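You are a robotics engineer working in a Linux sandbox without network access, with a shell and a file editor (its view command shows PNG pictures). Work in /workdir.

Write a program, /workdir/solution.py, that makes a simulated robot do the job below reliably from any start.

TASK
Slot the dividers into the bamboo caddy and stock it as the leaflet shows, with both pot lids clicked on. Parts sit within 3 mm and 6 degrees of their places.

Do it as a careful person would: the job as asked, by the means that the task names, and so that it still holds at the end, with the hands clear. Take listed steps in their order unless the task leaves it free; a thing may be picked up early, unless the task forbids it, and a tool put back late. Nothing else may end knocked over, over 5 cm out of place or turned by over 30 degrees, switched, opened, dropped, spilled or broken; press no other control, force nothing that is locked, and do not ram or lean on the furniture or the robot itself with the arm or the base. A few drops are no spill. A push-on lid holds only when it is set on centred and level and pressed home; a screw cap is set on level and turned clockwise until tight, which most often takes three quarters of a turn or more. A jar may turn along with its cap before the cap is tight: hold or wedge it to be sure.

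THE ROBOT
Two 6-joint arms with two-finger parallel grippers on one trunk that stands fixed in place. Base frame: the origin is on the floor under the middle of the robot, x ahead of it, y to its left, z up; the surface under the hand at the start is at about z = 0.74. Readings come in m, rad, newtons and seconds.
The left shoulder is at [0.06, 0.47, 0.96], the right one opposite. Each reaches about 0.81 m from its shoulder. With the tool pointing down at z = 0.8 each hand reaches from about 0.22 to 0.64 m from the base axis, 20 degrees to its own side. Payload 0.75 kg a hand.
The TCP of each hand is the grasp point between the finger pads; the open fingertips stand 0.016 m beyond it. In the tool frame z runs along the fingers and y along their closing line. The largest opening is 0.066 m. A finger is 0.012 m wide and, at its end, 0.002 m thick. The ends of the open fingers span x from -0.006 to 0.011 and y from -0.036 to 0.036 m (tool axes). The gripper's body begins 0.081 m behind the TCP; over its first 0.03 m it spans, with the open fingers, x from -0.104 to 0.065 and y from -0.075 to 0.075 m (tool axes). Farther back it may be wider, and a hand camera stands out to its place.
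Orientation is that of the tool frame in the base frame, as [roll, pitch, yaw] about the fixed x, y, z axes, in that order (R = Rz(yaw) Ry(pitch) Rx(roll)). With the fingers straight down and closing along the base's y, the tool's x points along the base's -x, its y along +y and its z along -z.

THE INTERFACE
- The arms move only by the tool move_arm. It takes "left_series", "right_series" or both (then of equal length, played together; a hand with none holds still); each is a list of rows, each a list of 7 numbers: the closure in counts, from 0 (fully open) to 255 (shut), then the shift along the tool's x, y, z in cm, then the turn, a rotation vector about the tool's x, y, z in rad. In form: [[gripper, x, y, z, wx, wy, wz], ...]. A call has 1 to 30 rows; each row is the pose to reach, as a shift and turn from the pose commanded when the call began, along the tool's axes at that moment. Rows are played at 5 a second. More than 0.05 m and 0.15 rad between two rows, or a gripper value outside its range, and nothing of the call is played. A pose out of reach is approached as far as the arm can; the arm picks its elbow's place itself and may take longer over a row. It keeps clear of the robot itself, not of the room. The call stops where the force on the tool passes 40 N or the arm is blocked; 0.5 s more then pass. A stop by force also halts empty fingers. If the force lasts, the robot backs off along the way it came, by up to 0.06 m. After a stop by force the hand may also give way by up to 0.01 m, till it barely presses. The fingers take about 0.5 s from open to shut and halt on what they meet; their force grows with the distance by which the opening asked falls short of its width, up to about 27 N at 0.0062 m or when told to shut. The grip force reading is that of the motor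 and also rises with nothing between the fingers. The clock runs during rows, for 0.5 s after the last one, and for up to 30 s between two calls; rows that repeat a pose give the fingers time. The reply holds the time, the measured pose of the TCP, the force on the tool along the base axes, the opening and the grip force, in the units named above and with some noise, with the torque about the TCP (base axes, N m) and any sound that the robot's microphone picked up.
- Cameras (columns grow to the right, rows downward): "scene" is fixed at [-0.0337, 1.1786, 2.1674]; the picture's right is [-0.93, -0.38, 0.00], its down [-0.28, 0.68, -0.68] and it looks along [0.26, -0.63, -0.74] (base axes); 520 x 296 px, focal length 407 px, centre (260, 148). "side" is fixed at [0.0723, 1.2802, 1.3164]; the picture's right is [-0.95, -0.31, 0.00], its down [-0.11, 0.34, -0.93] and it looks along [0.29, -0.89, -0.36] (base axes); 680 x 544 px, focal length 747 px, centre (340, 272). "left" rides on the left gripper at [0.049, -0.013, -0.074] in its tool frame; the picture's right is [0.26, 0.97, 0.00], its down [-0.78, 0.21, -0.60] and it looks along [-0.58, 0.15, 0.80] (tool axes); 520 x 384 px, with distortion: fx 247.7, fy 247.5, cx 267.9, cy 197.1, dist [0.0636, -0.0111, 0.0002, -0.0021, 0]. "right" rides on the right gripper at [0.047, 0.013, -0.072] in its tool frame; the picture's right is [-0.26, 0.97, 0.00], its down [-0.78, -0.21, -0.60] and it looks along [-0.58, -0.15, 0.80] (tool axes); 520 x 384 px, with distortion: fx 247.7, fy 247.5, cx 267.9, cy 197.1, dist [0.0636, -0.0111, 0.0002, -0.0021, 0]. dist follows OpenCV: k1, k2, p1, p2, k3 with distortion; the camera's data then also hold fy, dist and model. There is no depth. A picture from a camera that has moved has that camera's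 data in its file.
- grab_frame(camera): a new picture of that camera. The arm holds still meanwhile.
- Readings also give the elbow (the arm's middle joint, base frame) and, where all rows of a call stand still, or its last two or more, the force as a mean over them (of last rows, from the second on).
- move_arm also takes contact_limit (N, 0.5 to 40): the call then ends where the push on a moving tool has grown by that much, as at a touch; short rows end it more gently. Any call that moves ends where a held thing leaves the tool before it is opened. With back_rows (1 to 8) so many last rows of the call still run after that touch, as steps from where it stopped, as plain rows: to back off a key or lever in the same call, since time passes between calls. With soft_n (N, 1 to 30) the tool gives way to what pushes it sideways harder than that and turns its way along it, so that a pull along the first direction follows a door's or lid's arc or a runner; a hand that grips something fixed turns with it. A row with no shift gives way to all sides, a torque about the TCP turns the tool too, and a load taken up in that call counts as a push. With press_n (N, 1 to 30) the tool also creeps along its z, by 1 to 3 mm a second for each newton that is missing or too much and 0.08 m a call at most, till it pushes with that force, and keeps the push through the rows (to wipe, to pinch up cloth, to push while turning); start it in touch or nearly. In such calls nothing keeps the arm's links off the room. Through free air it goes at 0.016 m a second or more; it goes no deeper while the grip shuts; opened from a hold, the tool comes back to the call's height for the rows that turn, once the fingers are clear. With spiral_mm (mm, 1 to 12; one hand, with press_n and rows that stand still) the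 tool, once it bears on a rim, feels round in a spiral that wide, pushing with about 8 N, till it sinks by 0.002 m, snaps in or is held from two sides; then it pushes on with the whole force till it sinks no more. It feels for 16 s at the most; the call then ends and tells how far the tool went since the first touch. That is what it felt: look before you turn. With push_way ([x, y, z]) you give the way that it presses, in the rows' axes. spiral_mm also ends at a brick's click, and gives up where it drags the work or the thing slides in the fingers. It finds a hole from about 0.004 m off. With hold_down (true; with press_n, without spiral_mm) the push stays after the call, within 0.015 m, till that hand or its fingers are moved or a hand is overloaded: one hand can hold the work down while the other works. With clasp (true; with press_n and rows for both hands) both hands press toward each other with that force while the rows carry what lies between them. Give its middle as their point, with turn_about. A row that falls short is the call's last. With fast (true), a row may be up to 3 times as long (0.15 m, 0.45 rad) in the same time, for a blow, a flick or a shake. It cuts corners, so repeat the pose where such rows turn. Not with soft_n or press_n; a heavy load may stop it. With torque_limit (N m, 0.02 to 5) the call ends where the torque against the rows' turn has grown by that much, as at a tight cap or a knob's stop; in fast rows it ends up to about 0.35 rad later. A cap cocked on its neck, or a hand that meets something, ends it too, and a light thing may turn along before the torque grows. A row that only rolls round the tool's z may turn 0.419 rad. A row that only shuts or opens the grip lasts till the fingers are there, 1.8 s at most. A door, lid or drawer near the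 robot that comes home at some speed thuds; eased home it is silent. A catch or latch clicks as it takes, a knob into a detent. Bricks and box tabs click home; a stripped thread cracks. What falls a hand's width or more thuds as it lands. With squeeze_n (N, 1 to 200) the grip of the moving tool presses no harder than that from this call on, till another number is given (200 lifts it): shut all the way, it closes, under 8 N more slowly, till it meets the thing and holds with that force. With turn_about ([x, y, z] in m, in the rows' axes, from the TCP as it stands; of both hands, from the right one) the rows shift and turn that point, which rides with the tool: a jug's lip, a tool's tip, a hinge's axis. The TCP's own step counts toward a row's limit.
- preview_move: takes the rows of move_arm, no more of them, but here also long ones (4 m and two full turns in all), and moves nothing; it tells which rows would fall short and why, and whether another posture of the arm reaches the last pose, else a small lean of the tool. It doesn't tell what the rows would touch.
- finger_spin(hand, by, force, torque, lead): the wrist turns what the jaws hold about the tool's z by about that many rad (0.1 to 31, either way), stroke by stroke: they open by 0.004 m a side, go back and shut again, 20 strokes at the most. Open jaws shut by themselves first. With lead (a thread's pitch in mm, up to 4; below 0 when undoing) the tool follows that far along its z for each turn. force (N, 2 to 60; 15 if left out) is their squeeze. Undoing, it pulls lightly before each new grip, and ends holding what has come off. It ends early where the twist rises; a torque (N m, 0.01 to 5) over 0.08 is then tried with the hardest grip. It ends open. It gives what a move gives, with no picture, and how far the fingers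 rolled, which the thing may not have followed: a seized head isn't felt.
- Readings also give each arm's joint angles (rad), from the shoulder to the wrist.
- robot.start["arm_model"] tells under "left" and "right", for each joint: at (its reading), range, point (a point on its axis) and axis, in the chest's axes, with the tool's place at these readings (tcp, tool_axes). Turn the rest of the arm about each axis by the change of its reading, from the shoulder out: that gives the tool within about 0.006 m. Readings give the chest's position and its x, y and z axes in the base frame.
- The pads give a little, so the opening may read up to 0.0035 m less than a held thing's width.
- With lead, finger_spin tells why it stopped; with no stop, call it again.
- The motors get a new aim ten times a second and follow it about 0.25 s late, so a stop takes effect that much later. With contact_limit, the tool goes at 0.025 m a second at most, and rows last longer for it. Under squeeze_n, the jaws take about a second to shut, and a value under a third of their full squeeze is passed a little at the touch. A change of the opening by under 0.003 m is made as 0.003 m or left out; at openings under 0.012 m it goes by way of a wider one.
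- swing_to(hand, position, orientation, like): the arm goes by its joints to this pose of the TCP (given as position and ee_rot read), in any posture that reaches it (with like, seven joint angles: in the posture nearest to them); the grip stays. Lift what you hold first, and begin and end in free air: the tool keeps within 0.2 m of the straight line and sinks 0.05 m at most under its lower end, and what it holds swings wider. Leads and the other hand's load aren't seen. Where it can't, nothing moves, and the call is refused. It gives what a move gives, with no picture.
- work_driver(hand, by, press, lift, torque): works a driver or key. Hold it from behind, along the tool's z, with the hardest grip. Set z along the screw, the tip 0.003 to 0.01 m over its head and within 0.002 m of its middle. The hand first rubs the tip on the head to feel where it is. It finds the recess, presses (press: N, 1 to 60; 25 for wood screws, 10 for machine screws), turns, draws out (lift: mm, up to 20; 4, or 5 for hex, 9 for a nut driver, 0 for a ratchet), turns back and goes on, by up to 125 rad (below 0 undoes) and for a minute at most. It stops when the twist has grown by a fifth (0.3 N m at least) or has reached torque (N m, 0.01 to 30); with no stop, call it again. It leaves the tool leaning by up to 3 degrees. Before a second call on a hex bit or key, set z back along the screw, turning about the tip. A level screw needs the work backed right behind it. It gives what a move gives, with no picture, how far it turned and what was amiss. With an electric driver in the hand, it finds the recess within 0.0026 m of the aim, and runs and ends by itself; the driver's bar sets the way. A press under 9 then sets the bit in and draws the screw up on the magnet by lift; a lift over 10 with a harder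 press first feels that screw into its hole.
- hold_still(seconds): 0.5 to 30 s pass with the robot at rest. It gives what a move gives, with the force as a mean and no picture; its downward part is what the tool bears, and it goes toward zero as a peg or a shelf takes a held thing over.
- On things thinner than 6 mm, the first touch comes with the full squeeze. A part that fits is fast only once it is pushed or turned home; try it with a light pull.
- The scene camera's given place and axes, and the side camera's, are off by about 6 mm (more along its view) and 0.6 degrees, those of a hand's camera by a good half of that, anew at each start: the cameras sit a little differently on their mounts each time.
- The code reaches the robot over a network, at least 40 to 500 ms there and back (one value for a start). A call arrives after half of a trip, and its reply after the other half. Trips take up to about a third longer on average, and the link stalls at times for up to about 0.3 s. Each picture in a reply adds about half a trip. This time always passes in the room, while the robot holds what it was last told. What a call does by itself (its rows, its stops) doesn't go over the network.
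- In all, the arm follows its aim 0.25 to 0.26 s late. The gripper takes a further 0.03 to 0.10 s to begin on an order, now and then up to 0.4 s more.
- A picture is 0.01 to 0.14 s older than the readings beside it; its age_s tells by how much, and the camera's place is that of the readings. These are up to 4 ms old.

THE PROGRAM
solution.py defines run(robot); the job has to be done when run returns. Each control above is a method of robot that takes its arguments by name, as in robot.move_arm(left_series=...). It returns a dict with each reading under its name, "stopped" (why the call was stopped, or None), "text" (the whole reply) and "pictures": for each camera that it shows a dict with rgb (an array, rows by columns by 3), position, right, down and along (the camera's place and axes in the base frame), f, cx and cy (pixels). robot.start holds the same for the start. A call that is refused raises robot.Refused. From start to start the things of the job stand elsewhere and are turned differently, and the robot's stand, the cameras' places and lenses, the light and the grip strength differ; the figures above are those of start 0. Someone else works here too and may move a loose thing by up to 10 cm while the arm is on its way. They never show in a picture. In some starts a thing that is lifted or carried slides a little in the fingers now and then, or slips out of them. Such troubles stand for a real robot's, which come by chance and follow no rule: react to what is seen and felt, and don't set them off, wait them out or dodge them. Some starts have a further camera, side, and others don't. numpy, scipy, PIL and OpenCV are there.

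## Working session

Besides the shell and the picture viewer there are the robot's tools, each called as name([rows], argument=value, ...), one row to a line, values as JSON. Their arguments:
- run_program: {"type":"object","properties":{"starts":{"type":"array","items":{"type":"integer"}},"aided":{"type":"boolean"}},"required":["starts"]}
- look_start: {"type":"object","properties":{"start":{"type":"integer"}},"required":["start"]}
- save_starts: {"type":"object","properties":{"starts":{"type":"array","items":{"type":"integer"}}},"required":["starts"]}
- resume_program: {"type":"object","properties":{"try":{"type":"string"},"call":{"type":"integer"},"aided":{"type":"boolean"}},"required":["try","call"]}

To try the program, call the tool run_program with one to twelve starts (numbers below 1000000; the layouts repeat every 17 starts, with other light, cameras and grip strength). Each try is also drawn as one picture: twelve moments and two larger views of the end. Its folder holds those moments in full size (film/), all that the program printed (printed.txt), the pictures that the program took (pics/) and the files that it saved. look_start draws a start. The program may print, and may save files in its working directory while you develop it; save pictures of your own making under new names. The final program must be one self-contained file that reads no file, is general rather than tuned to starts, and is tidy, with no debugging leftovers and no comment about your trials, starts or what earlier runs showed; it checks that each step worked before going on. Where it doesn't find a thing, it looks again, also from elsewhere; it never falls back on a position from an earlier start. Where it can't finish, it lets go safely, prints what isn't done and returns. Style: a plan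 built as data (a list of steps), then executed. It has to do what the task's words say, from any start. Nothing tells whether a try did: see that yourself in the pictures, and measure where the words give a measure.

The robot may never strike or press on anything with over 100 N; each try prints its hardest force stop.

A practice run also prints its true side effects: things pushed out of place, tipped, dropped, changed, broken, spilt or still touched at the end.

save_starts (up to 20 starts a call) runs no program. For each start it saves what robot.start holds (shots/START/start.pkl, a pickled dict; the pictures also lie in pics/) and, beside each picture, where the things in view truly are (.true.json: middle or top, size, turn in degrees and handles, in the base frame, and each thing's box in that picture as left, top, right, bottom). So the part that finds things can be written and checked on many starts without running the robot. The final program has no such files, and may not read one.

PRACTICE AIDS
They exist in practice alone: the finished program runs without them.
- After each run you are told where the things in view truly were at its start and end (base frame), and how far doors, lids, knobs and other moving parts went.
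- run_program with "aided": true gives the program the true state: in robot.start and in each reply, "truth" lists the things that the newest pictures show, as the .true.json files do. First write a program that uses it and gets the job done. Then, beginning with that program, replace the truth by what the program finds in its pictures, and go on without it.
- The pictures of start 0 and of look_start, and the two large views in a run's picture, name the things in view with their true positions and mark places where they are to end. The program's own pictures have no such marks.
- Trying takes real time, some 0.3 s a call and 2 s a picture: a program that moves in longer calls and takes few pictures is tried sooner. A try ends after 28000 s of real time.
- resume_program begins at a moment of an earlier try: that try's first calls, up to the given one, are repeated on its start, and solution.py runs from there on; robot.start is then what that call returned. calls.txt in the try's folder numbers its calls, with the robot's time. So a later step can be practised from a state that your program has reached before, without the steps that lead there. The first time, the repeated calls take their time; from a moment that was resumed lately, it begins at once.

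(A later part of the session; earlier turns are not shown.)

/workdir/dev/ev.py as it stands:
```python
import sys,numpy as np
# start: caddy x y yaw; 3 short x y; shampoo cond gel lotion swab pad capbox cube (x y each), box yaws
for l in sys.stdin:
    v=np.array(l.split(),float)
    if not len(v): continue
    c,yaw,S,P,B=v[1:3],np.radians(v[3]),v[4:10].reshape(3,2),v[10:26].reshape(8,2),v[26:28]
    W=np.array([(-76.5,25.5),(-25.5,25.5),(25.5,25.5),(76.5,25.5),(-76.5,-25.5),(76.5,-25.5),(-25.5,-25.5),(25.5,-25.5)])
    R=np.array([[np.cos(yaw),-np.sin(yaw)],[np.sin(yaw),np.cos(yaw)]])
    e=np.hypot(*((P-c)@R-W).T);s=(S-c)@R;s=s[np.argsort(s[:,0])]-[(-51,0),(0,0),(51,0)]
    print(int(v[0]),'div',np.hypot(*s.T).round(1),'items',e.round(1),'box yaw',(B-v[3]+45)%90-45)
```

View /workdir/runs/030_start105/film.png

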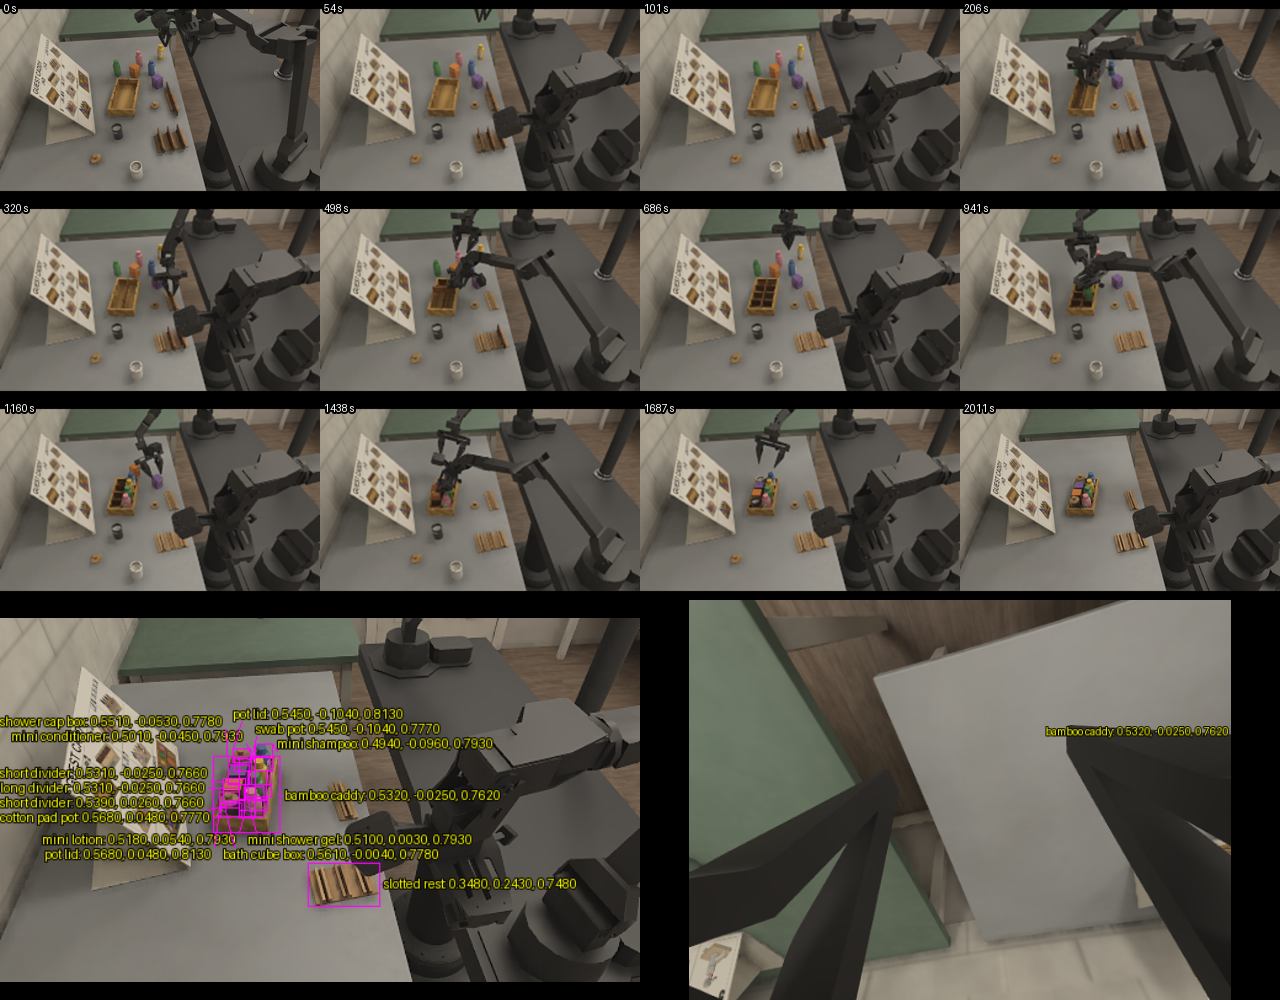

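```bash
cd /workdir && grep -n -i "left the tool\|stopped\|thud" runs/030_start*/calls.txt | head -20; sed -n 1,8p runs/030_start105/calls.txt | cut -c1-220; ls runs/030_start105/pics | wc -l; ls runs/030_start105/pics | sed -n 1,6p; cat dev/ov.py; ls /workdir /workdir/dev
```

```text
1 1.1 s swing_to
2 2.2 s swing_to
3 6.5 s move_arm
4 10.2 s move_arm
5 10.4 s grab_frame
6 13.8 s move_arm
7 14.1 s grab_frame
8 18.3 s move_arm
530
000_left.json
000_left.png
000_right.json
000_right.png
000_scene.json
000_scene.png
from lib import *
def restore(w,snap):
    w.state,w.cov=snap[0].copy(),snap[1].copy();T={t.name:t for t in w.things}
    if len(snap[2])<len(w.things):
        k=len(w.things)-len(snap[2]);names=snap[5] if len(snap)>5 else None
        for n in('swab pot','pad pot')[:k]: T[n].kind,T[n].shape='closed pot',closed_pot(T[n].colour)
        w.things[:]=[t for t in w.things if t.name in names] if names else w.things[:-k]
    for t,(b,c) in zip(w.things,snap[2]): t.base=b;t.carrier=T.get(c,c)
    w.joints,w.pictured=dict(snap[3]),dict(snap[4]);return T
def getlook(run,n,after=True):
    d,b,a=pickle.load(open(glob.glob(f'/workdir/runs/{run}*/ov/{n:03d}.pkl')[0],'rb'));v=View.__new__(View);v.__dict__.update(d);v.rgb=v.rgb.astype(np.float32)
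    v.hand=Thing("fingers","fingers","hand",fingers(round(d['hand']/MM,1)),base=np.eye(4),carrier=v.side)
    B=d['blinds'];v.blinds=[Thing('robot','robot','hand',sh,base=x) for sh,x in zip((PLATFORM,HAND_BODY,fingers(round(B[3]/MM))),B)]
    w=World(make_things());T=restore(w,a if after else b);return w,T,v
if __name__=='__main__':
    run=sys.argv[1];k=float(os.environ.get('K',1));ims=[];N=list(map(int,sys.argv[2:]));box=eval(os.environ.get('BOX','0,520,0,384'))
    for n in N:
        w,T,v=getlook(run,n);im=draw(w,v,None,k,130) if not os.environ.get('RAW') else cv2.resize(np.clip(v.rgb[...,::-1]*130,0,255).astype(np.uint8),None,fx=k,fy=k,interpolation=cv2.INTER_CUBIC)
        x0,x1,y0,y1=(int(b*k) for b in box);ims.append(im[y0:y1,x0:x1])
    mont(ims,'/workdir/pics/a.png',min(len(N),max(1,int(1900/ims[0].shape[1]))),N)
/workdir:
build.sh
dev
pics
runs
shots
solution.py
src
start0

/workdir/dev:
c1.pkl
c1.py
c2.py
c3.py
c4.py
c5.py
cad.py
collect.py
common.py
crop.py
d1.py
drops.py
eb.py
eb2.py
eb3.py
eb4.py
ed.py
ev.py
ex1.py
exbase.py
f1.py
f2.py
f3.py
fl.py
fl2.py
fl3.py
fl4.py
flip.py
footer.py
hist.py
j1.py
k1.py
k2.py
kin.py
lf.py
lg.py
lib.py
lidfit.py
m1.py
m2.py
mont.py
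ov.py
p1.py
p2.py
p3.py
p4.py
p5.py
p6.py
p7.py
plan0.py
r1.py
r2.py
s1.py
s2.py
s3.py
s4.py
sv.py
tf.py
tg.py
th.py
ti.py
tight.py
topple.py
v1.py
v10.py
v11.py
v12.py
v13.py
v14.py
v15.py
v16.py
v2.py
v3.py
v4.py
v5.py
v6.py
v7.py
v8.py
v9.py
vis0.py
zoom.py
```

run_program(starts=[114,115,116,117,118,2047,3011,4025,5038,6054,7069,8083])

```text
start 114: the program ran to its end; ended at 1830 s after 851 calls; force stops 0; side effects: none; picture: runs/031_start114/film.png
truly, at the start (base frame, m): bamboo caddy middle [0.473, -0.006, 0.762], turned -80.0 degrees; long divider middle [0.341, -0.002, 0.764], turned -90.0 degrees; short divider middle [0.375, 0.239, 0.764], turned -101.0 degrees; short divider middle [0.415, 0.231, 0.764], turned -101.0 degrees; short divider middle [0.454, 0.224, 0.764], turned -101.0 degrees; mini shampoo middle [0.284, -0.066, 0.785], turned 2.0 degrees; mini conditioner middle [0.45, -0.418, 0.785], turned -16.0 degrees; mini shower gel middle [0.407, -0.267, 0.785], turned -129.0 degrees; mini lotion middle [0.602, -0.216, 0.785], turned -87.0 degrees; swab pot middle [0.62, 0.225, 0.769], turned 122.0 degrees; cotton pad pot middle [0.585, 0.157, 0.769], turned 98.0 degrees; shower cap box middle [0.596, 0.021, 0.77], turned -179.0 degrees; bath cube box middle [0.339, -0.359, 0.77], turned -114.0 degrees; pot lid middle [0.324, 0.37, 0.754], turned -108.0 degrees; pot lid middle [0.477, 0.336, 0.754], turned 96.0 degrees; slotted rest middle [0.341, -0.002, 0.748], turned -90.0 degrees
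truly, at the end (base frame, m): bamboo caddy middle [0.474, -0.004, 0.762], turned -80.0 degrees; long divider middle [0.475, -0.004, 0.766], turned -80.0 degrees; short divider middle [0.484, -0.054, 0.766], turned -170.0 degrees; short divider middle [0.475, -0.004, 0.766], turned -170.0 degrees; short divider middle [0.466, 0.046, 0.766], turned -170.0 degrees; mini shampoo middle [0.488, 0.076, 0.793], turned 26.0 degrees; mini conditioner middle [0.496, 0.025, 0.793], turned 9.0 degrees; mini shower gel middle [0.504, -0.026, 0.793], turned -135.0 degrees; mini lotion middle [0.514, -0.074, 0.793], turned -63.0 degrees; swab pot middle [0.436, 0.067, 0.777], turned 102.0 degrees; cotton pad pot middle [0.464, -0.083, 0.777], turned 21.0 degrees; shower cap box middle [0.445, 0.017, 0.778], turned 99.0 degrees; bath cube box middle [0.456, -0.033, 0.778], turned -81.0 degrees; pot lid middle [0.464, -0.083, 0.813], turned -111.0 degrees; pot lid middle [0.436, 0.067, 0.813], turned 53.0 degrees; slotted rest middle [0.41, 0.232, 0.748], turned -100.0 degrees
The caddy is stocked and both lids are clicked on.

start 115: the program ran to its end; ended at 1863 s after 916 calls; force stops 0; side effects: none; picture: runs/031_start115/film.png
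truly, at the start (base frame, m): bamboo caddy middle [0.466, -0.084, 0.762], turned 102.0 degrees; long divider middle [0.274, -0.147, 0.764], turned -71.0 degrees; short divider middle [0.375, 0.217, 0.764], turned -114.0 degrees; short divider middle [0.411, 0.201, 0.764], turned -114.0 degrees; short divider middle [0.448, 0.184, 0.764], turned -114.0 degrees; mini shampoo middle [0.587, -0.081, 0.785], turned 89.0 degrees; mini conditioner middle [0.597, -0.171, 0.785], turned -156.0 degrees; mini shower gel middle [0.411, -0.43, 0.785], turned -11.0 degrees; mini lotion middle [0.42, -0.357, 0.785], turned -35.0 degrees; swab pot middle [0.337, 0.367, 0.769], turned 126.0 degrees; cotton pad pot middle [0.637, 0.205, 0.769], turned 95.0 degrees; shower cap box middle [0.604, -0.394, 0.77], turned -68.0 degrees; bath cube box middle [0.579, -0.261, 0.77], turned 30.0 degrees; pot lid middle [0.27, -0.005, 0.754], turned -80.0 degrees; pot lid middle [0.601, 0.07, 0.754], turned -166.0 degrees; slotted rest middle [0.411, 0.201, 0.748], turned -114.0 degrees
truly, at the end (base frame, m): bamboo caddy middle [0.465, -0.082, 0.762], turned 100.0 degrees; long divider middle [0.464, -0.082, 0.766], turned -80.0 degrees; short divider middle [0.455, -0.032, 0.766], turned -170.0 degrees; short divider middle [0.464, -0.082, 0.766], turned -170.0 degrees; short divider middle [0.474, -0.132, 0.766], turned -170.0 degrees; mini shampoo middle [0.453, -0.16, 0.793], turned 69.0 degrees; mini conditioner middle [0.444, -0.11, 0.793], turned -99.0 degrees; mini shower gel middle [0.434, -0.06, 0.793], turned 1.0 degrees; mini lotion middle [0.425, -0.011, 0.793], turned -24.0 degrees; swab pot middle [0.503, -0.151, 0.777], turned 104.0 degrees; cotton pad pot middle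 [0.475, -0.003, 0.777], turned 60.0 degrees; shower cap box middle [0.494, -0.103, 0.778], turned -80.0 degrees; bath cube box middle [0.484, -0.052, 0.778], turned 10.0 degrees; pot lid middle [0.475, -0.003, 0.813], turned -45.0 degrees; pot lid middle [0.503, -0.151, 0.813], turned 175.0 degrees; slotted rest middle [0.41, 0.202, 0.748], turned -113.0 degrees
The caddy is stocked and both lids are clicked on.

start 116: the program ran to its end; ended at 1671 s after 884 calls; force stops 0; side effects: none; picture: runs/031_start116/film.png
truly, at the start (base frame, m): bamboo caddy middle [0.403, 0.032, 0.762], turned 103.0 degrees; long divider middle [0.266, 0.134, 0.764], turned -100.0 degrees; short divider middle [0.213, 0.337, 0.764], turned -82.0 degrees; short divider middle [0.252, 0.342, 0.764], turned -82.0 degrees; short divider middle [0.292, 0.348, 0.764], turned -82.0 degrees; mini shampoo middle [0.427, -0.185, 0.785], turned 48.0 degrees; mini conditioner middle [0.486, -0.274, 0.785], turned -46.0 degrees; mini shower gel middle [0.53, -0.139, 0.785], turned -22.0 degrees; mini lotion middle [0.577, -0.036, 0.785], turned 16.0 degrees; swab pot middle [0.43, 0.283, 0.769], turned 146.0 degrees; cotton pad pot middle [0.48, 0.206, 0.769], turned -30.0 degrees; shower cap box middle [0.539, 0.124, 0.77], turned 66.0 degrees; bath cube box middle [0.257, -0.161, 0.77], turned 136.0 degrees; pot lid middle [0.559, 0.288, 0.754], turned 138.0 degrees; pot lid middle [0.383, 0.472, 0.754], turned -133.0 degrees; slotted rest middle [0.252, 0.342, 0.748], turned -82.0 degrees
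truly, at the end (base frame, m): bamboo caddy middle [0.403, 0.032, 0.762], turned 103.0 degrees; long divider middle [0.403, 0.032, 0.766], turned -77.0 degrees; short divider middle [0.391, 0.082, 0.766], turned -167.0 degrees; short divider middle [0.402, 0.032, 0.766], turned -167.0 degrees; short divider middle [0.414, -0.018, 0.766], turned -167.0 degrees; mini shampoo middle [0.394, -0.047, 0.793], turned 45.0 degrees; mini conditioner middle [0.384, 0.001, 0.793], turned -32.0 degrees; mini shower gel middle [0.372, 0.051, 0.793], turned 6.0 degrees; mini lotion middle [0.361, 0.1, 0.793], turned 14.0 degrees; swab pot middle [0.444, -0.037, 0.777], turned 127.0 degrees; cotton pad pot middle [0.409, 0.113, 0.777], turned -47.0 degrees; shower cap box middle [0.432, 0.013, 0.778], turned 13.0 degrees; bath cube box middle [0.422, 0.062, 0.778], turned 103.0 degrees; pot lid middle [0.444, -0.037, 0.813], turned 134.0 degrees; pot lid middle [0.409, 0.113, 0.813], turned 135.0 degrees; slotted rest middle [0.251, 0.342, 0.748], turned -81.0 degrees
The caddy is stocked and both lids are clicked on.

start 117: the program ran to its end; ended at 1574 s after 826 calls; force stops 0; side effects: none; picture: runs/031_start117/film.png
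truly, at the start (base frame, m): bamboo caddy middle [0.516, -0.091, 0.762], turned 174.0 degrees; long divider middle [0.263, 0.076, 0.764], turned -87.0 degrees; short divider middle [0.253, 0.27, 0.764], turned -91.0 degrees; short divider middle [0.293, 0.269, 0.764], turned -91.0 degrees; short divider middle [0.333, 0.269, 0.764], turned -91.0 degrees; mini shampoo middle [0.281, -0.346, 0.785], turned 145.0 degrees; mini conditioner middle [0.431, -0.24, 0.785], turned -21.0 degrees; mini shower gel middle [0.661, -0.366, 0.785], turned -74.0 degrees; mini lotion middle [0.558, -0.26, 0.785], turned 149.0 degrees; swab pot middle [0.531, 0.084, 0.769], turned 54.0 degrees; cotton pad pot middle [0.583, 0.264, 0.769], turned -36.0 degrees; shower cap box middle [0.302, -0.166, 0.77], turned -145.0 degrees; bath cube box middle [0.37, 0.038, 0.77], turned -111.0 degrees; pot lid middle [0.386, 0.42, 0.754], turned 10.0 degrees; pot lid middle [0.573, 0.171, 0.754], turned 69.0 degrees; slotted rest middle [0.293, 0.269, 0.748], turned -91.0 degrees
truly, at the end (base frame, m): bamboo caddy middle [0.517, -0.09, 0.762], turned 174.0 degrees; long divider middle [0.517, -0.091, 0.766], turned 174.0 degrees; short divider middle [0.466, -0.086, 0.766], turned -96.0 degrees; short divider middle [0.516, -0.091, 0.766], turned -96.0 degrees; short divider middle [0.568, -0.096, 0.766], turned -96.0 degrees; mini shampoo middle [0.59, -0.125, 0.793], turned 109.0 degrees; mini conditioner middle [0.539, -0.119, 0.793], turned 3.0 degrees; mini shower gel middle [0.488, -0.113, 0.793], turned -51.0 degrees; mini lotion middle [0.438, -0.108, 0.793], turned 173.0 degrees; swab pot middle [0.596, -0.074, 0.777], turned 20.0 degrees; cotton pad pot middle [0.443, -0.056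, 0.777], turned -102.0 degrees; shower cap box middle [0.544, -0.068, 0.778], turned 174.0 degrees; bath cube box middle [0.494, -0.061, 0.778], turned 174.0 degrees; pot lid middle [0.443, -0.056, 0.813], turned 7.0 degrees; pot lid middle [0.596, -0.074, 0.813], turned 34.0 degrees; slotted rest middle [0.29, 0.27, 0.748], turned -90.0 degrees
The caddy is stocked and both lids are clicked on.

start 118: the program ran to its end; ended at 1572 s after 731 calls; force stops 0; side effects: none; picture: runs/031_start118/film.png
truly, at the start (base frame, m): bamboo caddy middle [0.519, 0.114, 0.762], turned 110.0 degrees; long divider middle [0.342, 0.086, 0.764], turned -92.0 degrees; short divider middle [0.288, 0.308, 0.764], turned -99.0 degrees; short divider middle [0.328, 0.301, 0.764], turned -99.0 degrees; short divider middle [0.367, 0.295, 0.764], turned -99.0 degrees; mini shampoo middle [0.423, -0.167, 0.785], turned -166.0 degrees; mini conditioner middle [0.538, -0.192, 0.785], turned -1.0 degrees; mini shower gel middle [0.611, -0.062, 0.785], turned 20.0 degrees; mini lotion middle [0.424, -0.071, 0.785], turned -24.0 degrees; swab pot middle [0.388, 0.193, 0.769], turned 166.0 degrees; cotton pad pot middle [0.439, 0.284, 0.769], turned 158.0 degrees; shower cap box middle [0.354, -0.128, 0.77], turned 19.0 degrees; bath cube box middle [0.319, -0.246, 0.77], turned 47.0 degrees; pot lid middle [0.482, 0.378, 0.754], turned 95.0 degrees; pot lid middle [0.442, 0.498, 0.754], turned 40.0 degrees; slotted rest middle [0.328, 0.301, 0.748], turned -99.0 degrees
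truly, at the end (base frame, m): bamboo caddy middle [0.522, 0.111, 0.762], turned 110.0 degrees; long divider middle [0.521, 0.111, 0.766], turned -70.0 degrees; short divider middle [0.505, 0.159, 0.766], turned -160.0 degrees; short divider middle [0.522, 0.111, 0.766], turned -160.0 degrees; short divider middle [0.539, 0.063, 0.766], turned -160.0 degrees; mini shampoo middle [0.523, 0.029, 0.793], turned 169.0 degrees; mini conditioner middle [0.506, 0.08, 0.793], turned 34.0 degrees; mini shower gel middle [0.489, 0.126, 0.793], turned 40.0 degrees; mini lotion middle [0.472, 0.174, 0.793], turned -34.0 degrees; swab pot middle [0.573, 0.048, 0.777], turned -172.0 degrees; cotton pad pot middle [0.52, 0.191, 0.777], turned 177.0 degrees; shower cap box middle [0.553, 0.095, 0.778], turned 20.0 degrees; bath cube box middle [0.537, 0.143, 0.778], turned 109.0 degrees; pot lid middle [0.573, 0.048, 0.813], turned 103.0 degrees; pot lid middle [0.52, 0.191, 0.813], turned 32.0 degrees; slotted rest middle [0.324, 0.302, 0.748], turned -100.0 degrees
The caddy is stocked and both lids are clicked on.

start 2047: the program ran to its end; ended at 381 s after 145 calls; force stops 0; side effects: none; picture: runs/031_start2047/film.png
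truly, at the start (base frame, m): bamboo caddy middle [0.471, -0.005, 0.762], turned 170.0 degrees; long divider middle [0.284, -0.107, 0.764], turned -95.0 degrees; short divider middle [0.309, 0.203, 0.764], turned -123.0 degrees; short divider middle [0.342, 0.181, 0.764], turned -123.0 degrees; short divider middle [0.376, 0.16, 0.764], turned -123.0 degrees; mini shampoo middle [0.489, -0.237, 0.785], turned 46.0 degrees; mini conditioner middle [0.582, -0.414, 0.785], turned -151.0 degrees; mini shower gel middle [0.407, -0.203, 0.785], turned -14.0 degrees; mini lotion middle [0.364, -0.505, 0.785], turned -160.0 degrees; swab pot middle [0.364, 0.37, 0.769], turned -128.0 degrees; cotton pad pot middle [0.55, 0.156, 0.769], turned -173.0 degrees; shower cap box middle [0.411, -0.407, 0.77], turned -21.0 degrees; bath cube box middle [0.491, -0.137, 0.77], turned 26.0 degrees; pot lid middle [0.637, 0.201, 0.754], turned 82.0 degrees; pot lid middle [0.61, 0.336, 0.754], turned -155.0 degrees; slotted rest middle [0.342, 0.181, 0.748], turned -123.0 degrees
truly, at the end (base frame, m): bamboo caddy middle [0.471, -0.005, 0.762], turned 170.0 degrees; long divider middle [0.218, -0.099, 0.742], turned -79.0 degrees; short divider middle [0.309, 0.203, 0.764], turned -123.0 degrees; short divider middle [0.342, 0.181, 0.764], turned -123.0 degrees; short divider middle [0.376, 0.16, 0.764], turned -123.0 degrees; mini shampoo middle [0.489, -0.237, 0.785], turned 46.0 degrees; mini conditioner middle [0.582, -0.414, 0.785], turned -151.0 degrees; mini shower gel middle [0.407, -0.203, 0.785], turned -14.0 degrees; mini lotion middle [0.364, -0.505, 0.785], turned -160.0 degrees; swab pot middle [0.364, 0.37, 0.769], turned -128.0 degrees; cotton pad pot middle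 [0.55, 0.156, 0.769], turned -173.0 degrees; shower cap box middle [0.411, -0.407, 0.77], turned -21.0 degrees; bath cube box middle [0.491, -0.137, 0.77], turned 26.0 degrees; pot lid middle [0.637, 0.201, 0.754], turned 82.0 degrees; pot lid middle [0.61, 0.336, 0.754], turned -155.0 degrees; slotted rest middle [0.342, 0.181, 0.748], turned -123.0 degrees
Trying again, as the left arm was stopped: stopped in row 7 (left hand): the held thing left the tool; the commanded pose is now the measured one.
Trying again, as no hand can bring the long divider to its place.
Trying again, as no hand can bring the long divider to its place.
Trying again, as no hand can bring the long divider to its place.
Trying again, as no hand can bring the long divider to its place.
Trying again, as no hand can bring the long divider to its place.
Trying again, as no hand can bring the long divider to its place.
Trying again, as no hand can bring the long divider to its place.
Stopping, as the long divider could not be put in its place.
Not done: long divider on the caddy, short divider on the caddy, short divider on the caddy, short divider on the caddy, shampoo on the caddy, conditioner on the caddy, shower gel on the caddy, lotion on the caddy, shower cap box on the caddy, bath cube box on the caddy, swab pot on the caddy, pad pot on the caddy, lid on the swab pot, lid on the pad pot

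start 3011: the program ran to its end; ended at 1804 s after 882 calls; force stops 0; side effects: none; picture: runs/031_start3011/film.png
truly, at the start (base frame, m): bamboo caddy middle [0.327, -0.036, 0.762], turned 90.0 degrees; long divider middle [0.213, -0.028, 0.764], turned -86.0 degrees; short divider middle [0.239, 0.172, 0.764], turned -106.0 degrees; short divider middle [0.278, 0.161, 0.764], turned -106.0 degrees; short divider middle [0.316, 0.15, 0.764], turned -106.0 degrees; mini shampoo middle [0.206, -0.173, 0.785], turned -157.0 degrees; mini conditioner middle [0.479, -0.235, 0.785], turned -17.0 degrees; mini shower gel middle [0.328, -0.426, 0.785], turned -161.0 degrees; mini lotion middle [0.28, -0.237, 0.785], turned -170.0 degrees; swab pot middle [0.506, 0.373, 0.769], turned 62.0 degrees; cotton pad pot middle [0.333, 0.411, 0.769], turned 93.0 degrees; shower cap box middle [0.506, -0.104, 0.77], turned 121.0 degrees; bath cube box middle [0.353, -0.205, 0.77], turned 30.0 degrees; pot lid middle [0.414, 0.21, 0.754], turned -16.0 degrees; pot lid middle [0.509, 0.092, 0.754], turned -112.0 degrees; slotted rest middle [0.278, 0.161, 0.748], turned -106.0 degrees
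truly, at the end (base frame, m): bamboo caddy middle [0.327, -0.04, 0.762], turned 91.0 degrees; long divider middle [0.327, -0.041, 0.766], turned -89.0 degrees; short divider middle [0.326, 0.011, 0.766], turned -179.0 degrees; short divider middle [0.326, -0.04, 0.766], turned -179.0 degrees; short divider middle [0.327, -0.092, 0.766], turned -179.0 degrees; mini shampoo middle [0.302, -0.117, 0.793], turned 173.0 degrees; mini conditioner middle [0.301, -0.065, 0.793], turned 28.0 degrees; mini shower gel middle [0.3, -0.015, 0.793], turned -86.0 degrees; mini lotion middle [0.3, 0.037, 0.793], turned 160.0 degrees; swab pot middle [0.353, -0.117, 0.777], turned 73.0 degrees; cotton pad pot middle [0.352, 0.038, 0.777], turned 63.0 degrees; shower cap box middle [0.352, -0.065, 0.778], turned 90.0 degrees; bath cube box middle [0.352, -0.014, 0.778], turned 0.0 degrees; pot lid middle [0.352, 0.038, 0.813], turned -16.0 degrees; pot lid middle [0.353, -0.117, 0.813], turned -115.0 degrees
Trying again, as the shower cap box isn't where it was.
The caddy is stocked and both lids are clicked on.

start 4025: the program ran to its end; ended at 2601 s after 1388 calls; force stops 0; side effects: none; picture: runs/031_start4025/film.png
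truly, at the start (base frame, m): bamboo caddy middle [0.466, -0.084, 0.762], turned 102.0 degrees; long divider middle [0.274, -0.147, 0.764], turned -71.0 degrees; short divider middle [0.375, 0.217, 0.764], turned -114.0 degrees; short divider middle [0.411, 0.201, 0.764], turned -114.0 degrees; short divider middle [0.448, 0.184, 0.764], turned -114.0 degrees; mini shampoo middle [0.587, -0.081, 0.785], turned 89.0 degrees; mini conditioner middle [0.597, -0.171, 0.785], turned -156.0 degrees; mini shower gel middle [0.411, -0.43, 0.785], turned -11.0 degrees; mini lotion middle [0.42, -0.357, 0.785], turned -35.0 degrees; swab pot middle [0.337, 0.367, 0.769], turned 126.0 degrees; cotton pad pot middle [0.637, 0.205, 0.769], turned 95.0 degrees; shower cap box middle [0.604, -0.394, 0.77], turned -68.0 degrees; bath cube box middle [0.579, -0.261, 0.77], turned 30.0 degrees; pot lid middle [0.27, -0.005, 0.754], turned -80.0 degrees; pot lid middle [0.601, 0.07, 0.754], turned -166.0 degrees; slotted rest middle [0.411, 0.201, 0.748], turned -114.0 degrees
truly, at the end (base frame, m): bamboo caddy middle [0.467, -0.081, 0.762], turned 101.0 degrees; long divider middle [0.466, -0.082, 0.766], turned -79.0 degrees; short divider middle [0.456, -0.031, 0.766], turned -169.0 degrees; short divider middle [0.466, -0.081, 0.766], turned -169.0 degrees; short divider middle [0.476, -0.131, 0.766], turned -168.0 degrees; mini shampoo middle [0.455, -0.161, 0.793], turned 71.0 degrees; mini conditioner middle [0.445, -0.112, 0.793], turned -101.0 degrees; mini shower gel middle [0.436, -0.059, 0.793], turned 1.0 degrees; mini lotion middle [0.426, -0.012, 0.793], turned -23.0 degrees; swab pot middle [0.507, -0.151, 0.777], turned 89.0 degrees; cotton pad pot middle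 [0.475, -0.001, 0.777], turned 55.0 degrees; shower cap box middle [0.498, -0.101, 0.778], turned -79.0 degrees; bath cube box middle [0.485, -0.051, 0.778], turned 11.0 degrees; pot lid middle [0.475, -0.001, 0.813], turned -49.0 degrees; pot lid middle [0.507, -0.151, 0.813], turned 177.0 degrees; slotted rest middle [0.407, 0.203, 0.748], turned -112.0 degrees
Trying again, as the short divider 1 doesn't go in.
The caddy is stocked and both lids are clicked on.

start 5038: the program ran to its end; ended at 2219 s after 1059 calls; force stops 0; side effects: none; picture: runs/031_start5038/film.png
truly, at the start (base frame, m): bamboo caddy middle [0.384, -0.047, 0.762], turned -78.0 degrees; long divider middle [0.228, 0.042, 0.764], turned -102.0 degrees; short divider middle [0.273, 0.249, 0.764], turned -86.0 degrees; short divider middle [0.313, 0.252, 0.764], turned -86.0 degrees; short divider middle [0.353, 0.254, 0.764], turned -86.0 degrees; mini shampoo middle [0.585, -0.212, 0.785], turned 41.0 degrees; mini conditioner middle [0.519, -0.111, 0.785], turned 36.0 degrees; mini shower gel middle [0.442, -0.434, 0.785], turned -176.0 degrees; mini lotion middle [0.571, -0.028, 0.785], turned 147.0 degrees; swab pot middle [0.36, 0.117, 0.769], turned 4.0 degrees; cotton pad pot middle [0.523, 0.044, 0.769], turned 121.0 degrees; shower cap box middle [0.399, -0.248, 0.77], turned 123.0 degrees; bath cube box middle [0.302, -0.291, 0.77], turned -161.0 degrees; pot lid middle [0.364, 0.364, 0.754], turned -104.0 degrees; pot lid middle [0.482, 0.255, 0.754], turned -145.0 degrees; slotted rest middle [0.228, 0.042, 0.748], turned -102.0 degrees
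truly, at the end (base frame, m): bamboo caddy middle [0.389, -0.048, 0.762], turned -78.0 degrees; long divider middle [0.389, -0.048, 0.766], turned -78.0 degrees; short divider middle [0.4, -0.097, 0.766], turned -168.0 degrees; short divider middle [0.389, -0.047, 0.766], turned -168.0 degrees; short divider middle [0.379, 0.002, 0.766], turned -168.0 degrees; mini shampoo middle [0.399, 0.033, 0.793], turned 84.0 degrees; mini conditioner middle [0.408, -0.016, 0.793], turned 41.0 degrees; mini shower gel middle [0.42, -0.068, 0.793], turned -105.0 degrees; mini lotion middle [0.429, -0.117, 0.793], turned -173.0 degrees; swab pot middle [0.348, 0.022, 0.777], turned -15.0 degrees; cotton pad pot middle [0.381, -0.127, 0.777], turned 146.0 degrees; shower cap box middle [0.36, -0.027, 0.778], turned 102.0 degrees; bath cube box middle [0.37, -0.078, 0.778], turned -168.0 degrees; pot lid middle [0.381, -0.127, 0.813], turned 177.0 degrees; pot lid middle [0.348, 0.022, 0.813], turned 167.0 degrees; slotted rest middle [0.31, 0.252, 0.748], turned -86.0 degrees
Trying again, as the right arm was stopped: stopped in row 6 (right hand): the held thing left the tool; the commanded pose is now the measured one.
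The caddy is stocked and both lids are clicked on.

start 6054: the program ran to its end; ended at 1890 s after 990 calls; force stops 0; side effects: none; picture: runs/031_start6054/film.png
truly, at the start (base frame, m): bamboo caddy middle [0.327, -0.036, 0.762], turned 90.0 degrees; long divider middle [0.213, -0.028, 0.764], turned -86.0 degrees; short divider middle [0.239, 0.172, 0.764], turned -106.0 degrees; short divider middle [0.278, 0.161, 0.764], turned -106.0 degrees; short divider middle [0.316, 0.15, 0.764], turned -106.0 degrees; mini shampoo middle [0.206, -0.173, 0.785], turned -157.0 degrees; mini conditioner middle [0.479, -0.235, 0.785], turned -17.0 degrees; mini shower gel middle [0.328, -0.426, 0.785], turned -161.0 degrees; mini lotion middle [0.28, -0.237, 0.785], turned -170.0 degrees; swab pot middle [0.506, 0.373, 0.769], turned 62.0 degrees; cotton pad pot middle [0.333, 0.411, 0.769], turned 93.0 degrees; shower cap box middle [0.506, -0.104, 0.77], turned 121.0 degrees; bath cube box middle [0.353, -0.205, 0.77], turned 30.0 degrees; pot lid middle [0.414, 0.21, 0.754], turned -16.0 degrees; pot lid middle [0.509, 0.092, 0.754], turned -112.0 degrees; slotted rest middle [0.278, 0.161, 0.748], turned -106.0 degrees
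truly, at the end (base frame, m): bamboo caddy middle [0.328, -0.037, 0.762], turned 91.0 degrees; long divider middle [0.328, -0.037, 0.766], turned -89.0 degrees; short divider middle [0.327, 0.014, 0.766], turned -179.0 degrees; short divider middle [0.328, -0.037, 0.766], turned -179.0 degrees; short divider middle [0.328, -0.087, 0.766], turned -179.0 degrees; mini shampoo middle [0.303, -0.113, 0.793], turned 173.0 degrees; mini conditioner middle [0.302, -0.062, 0.793], turned 27.0 degrees; mini shower gel middle [0.3, -0.012, 0.793], turned -87.0 degrees; mini lotion middle [0.3, 0.04, 0.793], turned 160.0 degrees; swab pot middle [0.354, -0.113, 0.777], turned 73.0 degrees; cotton pad pot middle [0.352, 0.041, 0.777], turned 62.0 degrees; shower cap box middle [0.352, -0.062, 0.778], turned 91.0 degrees; bath cube box middle [0.353, -0.009, 0.778], turned 0.0 degrees; pot lid middle [0.352, 0.041, 0.813], turned -61.0 degrees; pot lid middle [0.354, -0.113, 0.813], turned -114.0 degrees
Trying again, as the swab pot isn't where it was.
The caddy is stocked and both lids are clicked on.

start 7069: the program ran to its end; ended at 1585 s after 755 calls; force stops 0; side effects: none; picture: runs/031_start7069/film.png
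truly, at the start (base frame, m): bamboo caddy middle [0.403, 0.032, 0.762], turned 103.0 degrees; long divider middle [0.266, 0.134, 0.764], turned -100.0 degrees; short divider middle [0.213, 0.337, 0.764], turned -82.0 degrees; short divider middle [0.252, 0.342, 0.764], turned -82.0 degrees; short divider middle [0.292, 0.348, 0.764], turned -82.0 degrees; mini shampoo middle [0.427, -0.185, 0.785], turned 48.0 degrees; mini conditioner middle [0.486, -0.274, 0.785], turned -46.0 degrees; mini shower gel middle [0.53, -0.139, 0.785], turned -22.0 degrees; mini lotion middle [0.577, -0.036, 0.785], turned 16.0 degrees; swab pot middle [0.43, 0.283, 0.769], turned 146.0 degrees; cotton pad pot middle [0.48, 0.206, 0.769], turned -30.0 degrees; shower cap box middle [0.539, 0.124, 0.77], turned 66.0 degrees; bath cube box middle [0.257, -0.161, 0.77], turned 136.0 degrees; pot lid middle [0.559, 0.288, 0.754], turned 138.0 degrees; pot lid middle [0.383, 0.472, 0.754], turned -133.0 degrees; slotted rest middle [0.266, 0.134, 0.748], turned -100.0 degrees
truly, at the end (base frame, m): bamboo caddy middle [0.403, 0.031, 0.762], turned 103.0 degrees; long divider middle [0.403, 0.03, 0.766], turned -77.0 degrees; short divider middle [0.391, 0.081, 0.766], turned -167.0 degrees; short divider middle [0.403, 0.031, 0.766], turned -167.0 degrees; short divider middle [0.414, -0.02, 0.766], turned -167.0 degrees; mini shampoo middle [0.395, -0.048, 0.793], turned 46.0 degrees; mini conditioner middle [0.384, 0.001, 0.793], turned -33.0 degrees; mini shower gel middle [0.373, 0.049, 0.793], turned 6.0 degrees; mini lotion middle [0.361, 0.099, 0.793], turned 14.0 degrees; swab pot middle [0.444, -0.038, 0.777], turned 128.0 degrees; cotton pad pot middle [0.41, 0.111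, 0.777], turned -48.0 degrees; shower cap box middle [0.434, 0.013, 0.778], turned 13.0 degrees; bath cube box middle [0.421, 0.063, 0.778], turned 103.0 degrees; pot lid middle [0.444, -0.038, 0.813], turned 134.0 degrees; pot lid middle [0.41, 0.111, 0.813], turned 134.0 degrees; slotted rest middle [0.252, 0.342, 0.748], turned -81.0 degrees
Trying again, as the shower cap box isn't where it was.
The caddy is stocked and both lids are clicked on.

start 8083: the program ran to its end; ended at 1602 s after 841 calls; force stops 0; side effects: none; picture: runs/031_start8083/film.png
truly, at the start (base frame, m): bamboo caddy middle [0.469, 0.159, 0.762], turned 12.0 degrees; long divider middle [0.23, 0.034, 0.764], turned -84.0 degrees; short divider middle [0.289, 0.305, 0.764], turned -66.0 degrees; short divider middle [0.325, 0.321, 0.764], turned -66.0 degrees; short divider middle [0.362, 0.337, 0.764], turned -66.0 degrees; mini shampoo middle [0.234, -0.222, 0.785], turned -177.0 degrees; mini conditioner middle [0.478, -0.185, 0.785], turned -122.0 degrees; mini shower gel middle [0.362, -0.238, 0.785], turned -12.0 degrees; mini lotion middle [0.408, -0.027, 0.785], turned 8.0 degrees; swab pot middle [0.571, 0.417, 0.769], turned -167.0 degrees; cotton pad pot middle [0.479, 0.552, 0.769], turned -118.0 degrees; shower cap box middle [0.356, -0.094, 0.77], turned 11.0 degrees; bath cube box middle [0.304, 0.011, 0.77], turned 161.0 degrees; pot lid middle [0.259, 0.431, 0.754], turned 115.0 degrees; pot lid middle [0.511, 0.347, 0.754], turned -111.0 degrees; slotted rest middle [0.23, 0.034, 0.748], turned -84.0 degrees
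truly, at the end (base frame, m): bamboo caddy middle [0.472, 0.158, 0.762], turned 11.0 degrees; long divider middle [0.472, 0.158, 0.766], turned 11.0 degrees; short divider middle [0.522, 0.169, 0.766], turned -79.0 degrees; short divider middle [0.422, 0.148, 0.766], turned -79.0 degrees; short divider middle [0.473, 0.158, 0.766], turned -79.0 degrees; mini shampoo middle [0.392, 0.167, 0.793], turned -151.0 degrees; mini conditioner middle [0.442, 0.179, 0.793], turned -39.0 degrees; mini shower gel middle [0.491, 0.189, 0.793], turned 76.0 degrees; mini lotion middle [0.541, 0.197, 0.793], turned 65.0 degrees; swab pot middle [0.402, 0.119, 0.777], turned 178.0 degrees; cotton pad pot middle [0.553, 0.147, 0.777], turned -135.0 degrees; shower cap box middle [0.452, 0.128, 0.778], turned 11.0 degrees; bath cube box middle [0.502, 0.138, 0.778], turned -169.0 degrees; pot lid middle [0.553, 0.147, 0.813], turned 172.0 degrees; pot lid middle [0.402, 0.119, 0.813], turned -130.0 degrees; slotted rest middle [0.326, 0.321, 0.748], turned -67.0 degrees
The caddy is stocked and both lids are clicked on.
```

```bash
cd /workdir && python dev/ev.py <<'E'
114 474 -4 -80  484 -54 475 -4 466 46  488 76 496 25 504 -26 514 -74 436 67 464 -83 445 17 456 -33 99 -81
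115 465 -82 100  455 -32 464 -82 474 -132  453 -160 444 -110 434 -60 425 -11 503 -151 475 -3 494 -103 484 -52 -80 10
116 403 32 103  391 82 402 32 414 -18  394 -47 384 1 372 51 361 100 444 -37 409 113 432 13 422 62 13 103
117 517 -90 174  466 -86 516 -91 568 -96  590 -125 539 -119 488 -113 438 -108 596 -74 443 -56 544 -68 494 -61 174 174
118 522 111 110  505 159 522 111 539 63  523 29 506 80 489 126 472 174 573 48 520 191 553 95 537 143 20 109
3011 327 -40 91  326 11 326 -40 327 -92  302 -117 301 -65 300 -15 300 37 353 -117 352 38 352 -65 352 -14 90 0
4025 467 -81 101  456 -31 466 -81 476 -131  455 -161 445 -112 436 -59 426 -12 507 -151 475 -1 498 -101 485 -51 -79 11
5038 389 -48 -78  400 -97 389 -47 379 2  399 33 408 -16 420 -68 429 -117 348 22 381 -127 360 -27 370 -78 102 -168
6054 328 -37 91  327 14 328 -37 328 -87  303 -113 302 -62 300 -12 300 40 354 -113 352 41 352 -62 353 -9 91 0
7069 403 31 103  391 81 403 31 414 -20  395 -48 384 1 373 49 361 99 444 -38 410 111 434 13 421 63 13 103
8083 472 158 11  522 169 422 148 473 158  392 167 442 179 491 189 541 197 402 119 553 147 452 128 502 138 11 -169
E
cat runs/031_start2047/calls.txt | tr '\n' ';'; ls runs/031_start2047/pics | grep png | tr '\n' ' '
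```

```text
114 div [0.9 1.  1.2] items [2.2 1.4 1.4 1.8 0.4 2.  0.6 2.7] box yaw [-1. -1.]
115 div [0.3 1.  1.2] items [1.8 1.6 2.  1.6 2.  2.  0.6 1.7] box yaw [0. 0.]
116 div [0.6 1.  0.6] items [1.9 0.4 0.4 0.8 1.1 1.8 1.6 0.6] box yaw [0. 0.]
117 div [0.7 1.4 1.4] items [1.7 1.2 1.  0.7 1.4 0.9 1.2 1. ] box yaw [0. 0.]
118 div [0.4 0.  0.4] items [1.8 1.8 0.4 0.2 0.9 0.6 1.8 0.7] box yaw [ 0. -1.]
3011 div [1.3 1.  0.1] items [0.8 1.3 1.1 1.  1.3 1.4 0.9 0.1] box yaw [-1. -1.]
4025 div [0.7 1.  1.3] items [1.6 2.1 2.1 1.8 0.4 2.4 1.1 2.2] box yaw [0. 0.]
5038 div [0.6 1.  1. ] items [1.3 1.9 0.8 1.  0.5 1.5 1.8 0.7] box yaw [0. 0.]
6054 div [1.3 0.  0.1] items [1.3 1.3 2.1 1.5 0.8 1.1 1.9 2.1] box yaw [ 0. -1.]
7069 div [1.4 0.  0.6] items [1.3 0.6 1.3 0.8 1.1 0.7 1.2 1.8] box yaw [0. 0.]
8083 div [0.3 1.  1.3] items [1.4 0.8 1.6 1.4 0.7 1.2 0.2 0.2] box yaw [0. 0.]
1 1.0 s swing_to;2 2.0 s swing_to;3 5.6 s move_arm;4 9.2 s move_arm;5 9.3 s grab_frame;6 12.5 s move_arm;7 12.6 s grab_frame;8 16.7 s move_arm;9 16.8 s grab_frame;10 19.8 s move_arm;11 19.9 s grab_frame;12 24.8 s move_arm;13 26.6 s move_arm;14 26.7 s grab_frame;15 29.5 s move_arm;16 29.6 s grab_frame;17 33.1 s move_arm;18 33.2 s grab_frame;19 36.1 s move_arm;20 36.2 s grab_frame;21 39.9 s move_arm;22 43.7 s move_arm;23 43.8 s grab_frame;24 46.6 s move_arm;25 46.7 s grab_frame;26 50.4 s move_arm;27 50.5 s grab_frame;28 53.5 s move_arm;29 53.6 s grab_frame;30 58.5 s move_arm;31 60.9 s move_arm;32 61.0 s grab_frame;33 64.0 s move_arm;34 64.2 s grab_frame;35 68.2 s move_arm;36 68.3 s grab_frame;37 71.6 s move_arm;38 71.7 s grab_frame;39 79.8 s move_arm;40 79.9 s grab_frame;41 83.7 s move_arm;42 83.8 s grab_frame;43 88.2 s move_arm;44 88.3 s grab_frame;45 93.1 s move_arm;46 93.9 s move_arm;47 94.0 s grab_frame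;48 98.8 s move_arm;49 102.0 s move_arm;50 106.8 s move_arm;51 110.0 s move_arm;52 110.1 s grab_frame;53 113.5 s move_arm;54 113.7 s grab_frame;55 118.5 s move_arm;56 119.9 s move_arm;57 120.0 s grab_frame;58 124.4 s move_arm;59 124.5 s grab_frame;60 154.9 s move_arm;61 158.1 s move_arm;62 159.9 s move_arm;63 160.1 s grab_frame;64 163.2 s move_arm;65 165.1 s move_arm;66 165.2 s grab_frame;67 167.1 s move_arm;68 169.2 s move_arm;69 170.4 s move_arm;70 171.8 s move_arm;71 173.6 s move_arm;72 175.6 s move_arm;73 178.1 s move_arm;74 179.7 s move_arm;75 184.4 s move_arm;76 186.4 s move_arm;77 187.2 s swing_to;78 191.8 s move_arm;79 191.9 s grab_frame;80 195.7 s move_arm;81 195.8 s grab_frame;82 199.2 s move_arm;83 199.3 s grab_frame;84 204.2 s move_arm;85 206.0 s move_arm;86 206.1 s grab_frame;87 214.5 s move_arm;88 214.6 s grab_frame;89 219.4 s move_arm;90 224.1 s move_arm;91 224.2 s grab_frame;92 229.0 s move_arm;93 230.4 s move_arm;94 230.5 s grab_frame;95 234.3 s move_arm;96 234.4 s grab_frame;97 243.2 s move_arm;98 243.3 s grab_frame;99 248.1 s move_arm;100 250.5 s move_arm;101 250.6 s grab_frame;102 254.1 s move_arm;103 254.2 s grab_frame;104 258.0 s move_arm;105 258.1 s grab_frame;106 268.9 s move_arm;107 272.5 s move_arm;108 272.6 s grab_frame;109 276.4 s move_arm;110 276.6 s grab_frame;111 279.9 s move_arm;112 280.1 s grab_frame;113 283.9 s move_arm;114 284.0 s grab_frame;115 292.6 s move_arm;116 292.8 s grab_frame;117 297.6 s move_arm;118 302.2 s move_arm;119 302.3 s grab_frame;120 306.1 s move_arm;121 306.2 s grab_frame;122 310.0 s move_arm;123 310.1 s grab_frame;124 320.9 s move_arm;125 324.5 s move_arm;126 324.6 s grab_frame;127 328.0 s move_arm;128 328.1 s grab_frame;129 331.9 s move_arm;130 332.0 s grab_frame;131 336.8 s move_arm;132 338.6 s move_arm;133 338.8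 s grab_frame;134 346.9 s move_arm;135 347.0 s grab_frame;136 351.8 s move_arm;137 356.0 s move_arm;138 356.1 s grab_frame;139 360.9 s move_arm;140 362.4 s move_arm;141 362.5 s grab_frame;142 366.3 s move_arm;143 366.4 s grab_frame;144 377.1 s move_arm;145 381.1 s move_arm;000_left.png 000_right.png 000_scene.png 000_side.png 006_left.png 009_left.png 011_left.png 014_left.png 018_left.png 020_left.png 023_left.png 025_left.png 029_right.png 032_right.png 034_right.png 037_right.png 041_right.png 043_right.png 046_right.png 048_right.png 051_right.png 053_right.png 056_right.png 060_right.png 067_left.png 069_left.png 073_left.png 075_left.png 080_left.png 084_left.png 099_right.png 102_right.png 104_right.png 107_right.png 110_right.png 114_right.png 117_right.png 120_right.png 122_right.png 126_right.png 128_right.png 130_right.png 134_right.png 136_right.png 138_right.png 141_right.png 143_right.png 147_right.png 149_right.png 151_right.png 155_right.png 157_right.png 159_right.png 163_right.png 165_right.png 168_right.png 172_right.png 174_right.png 
```

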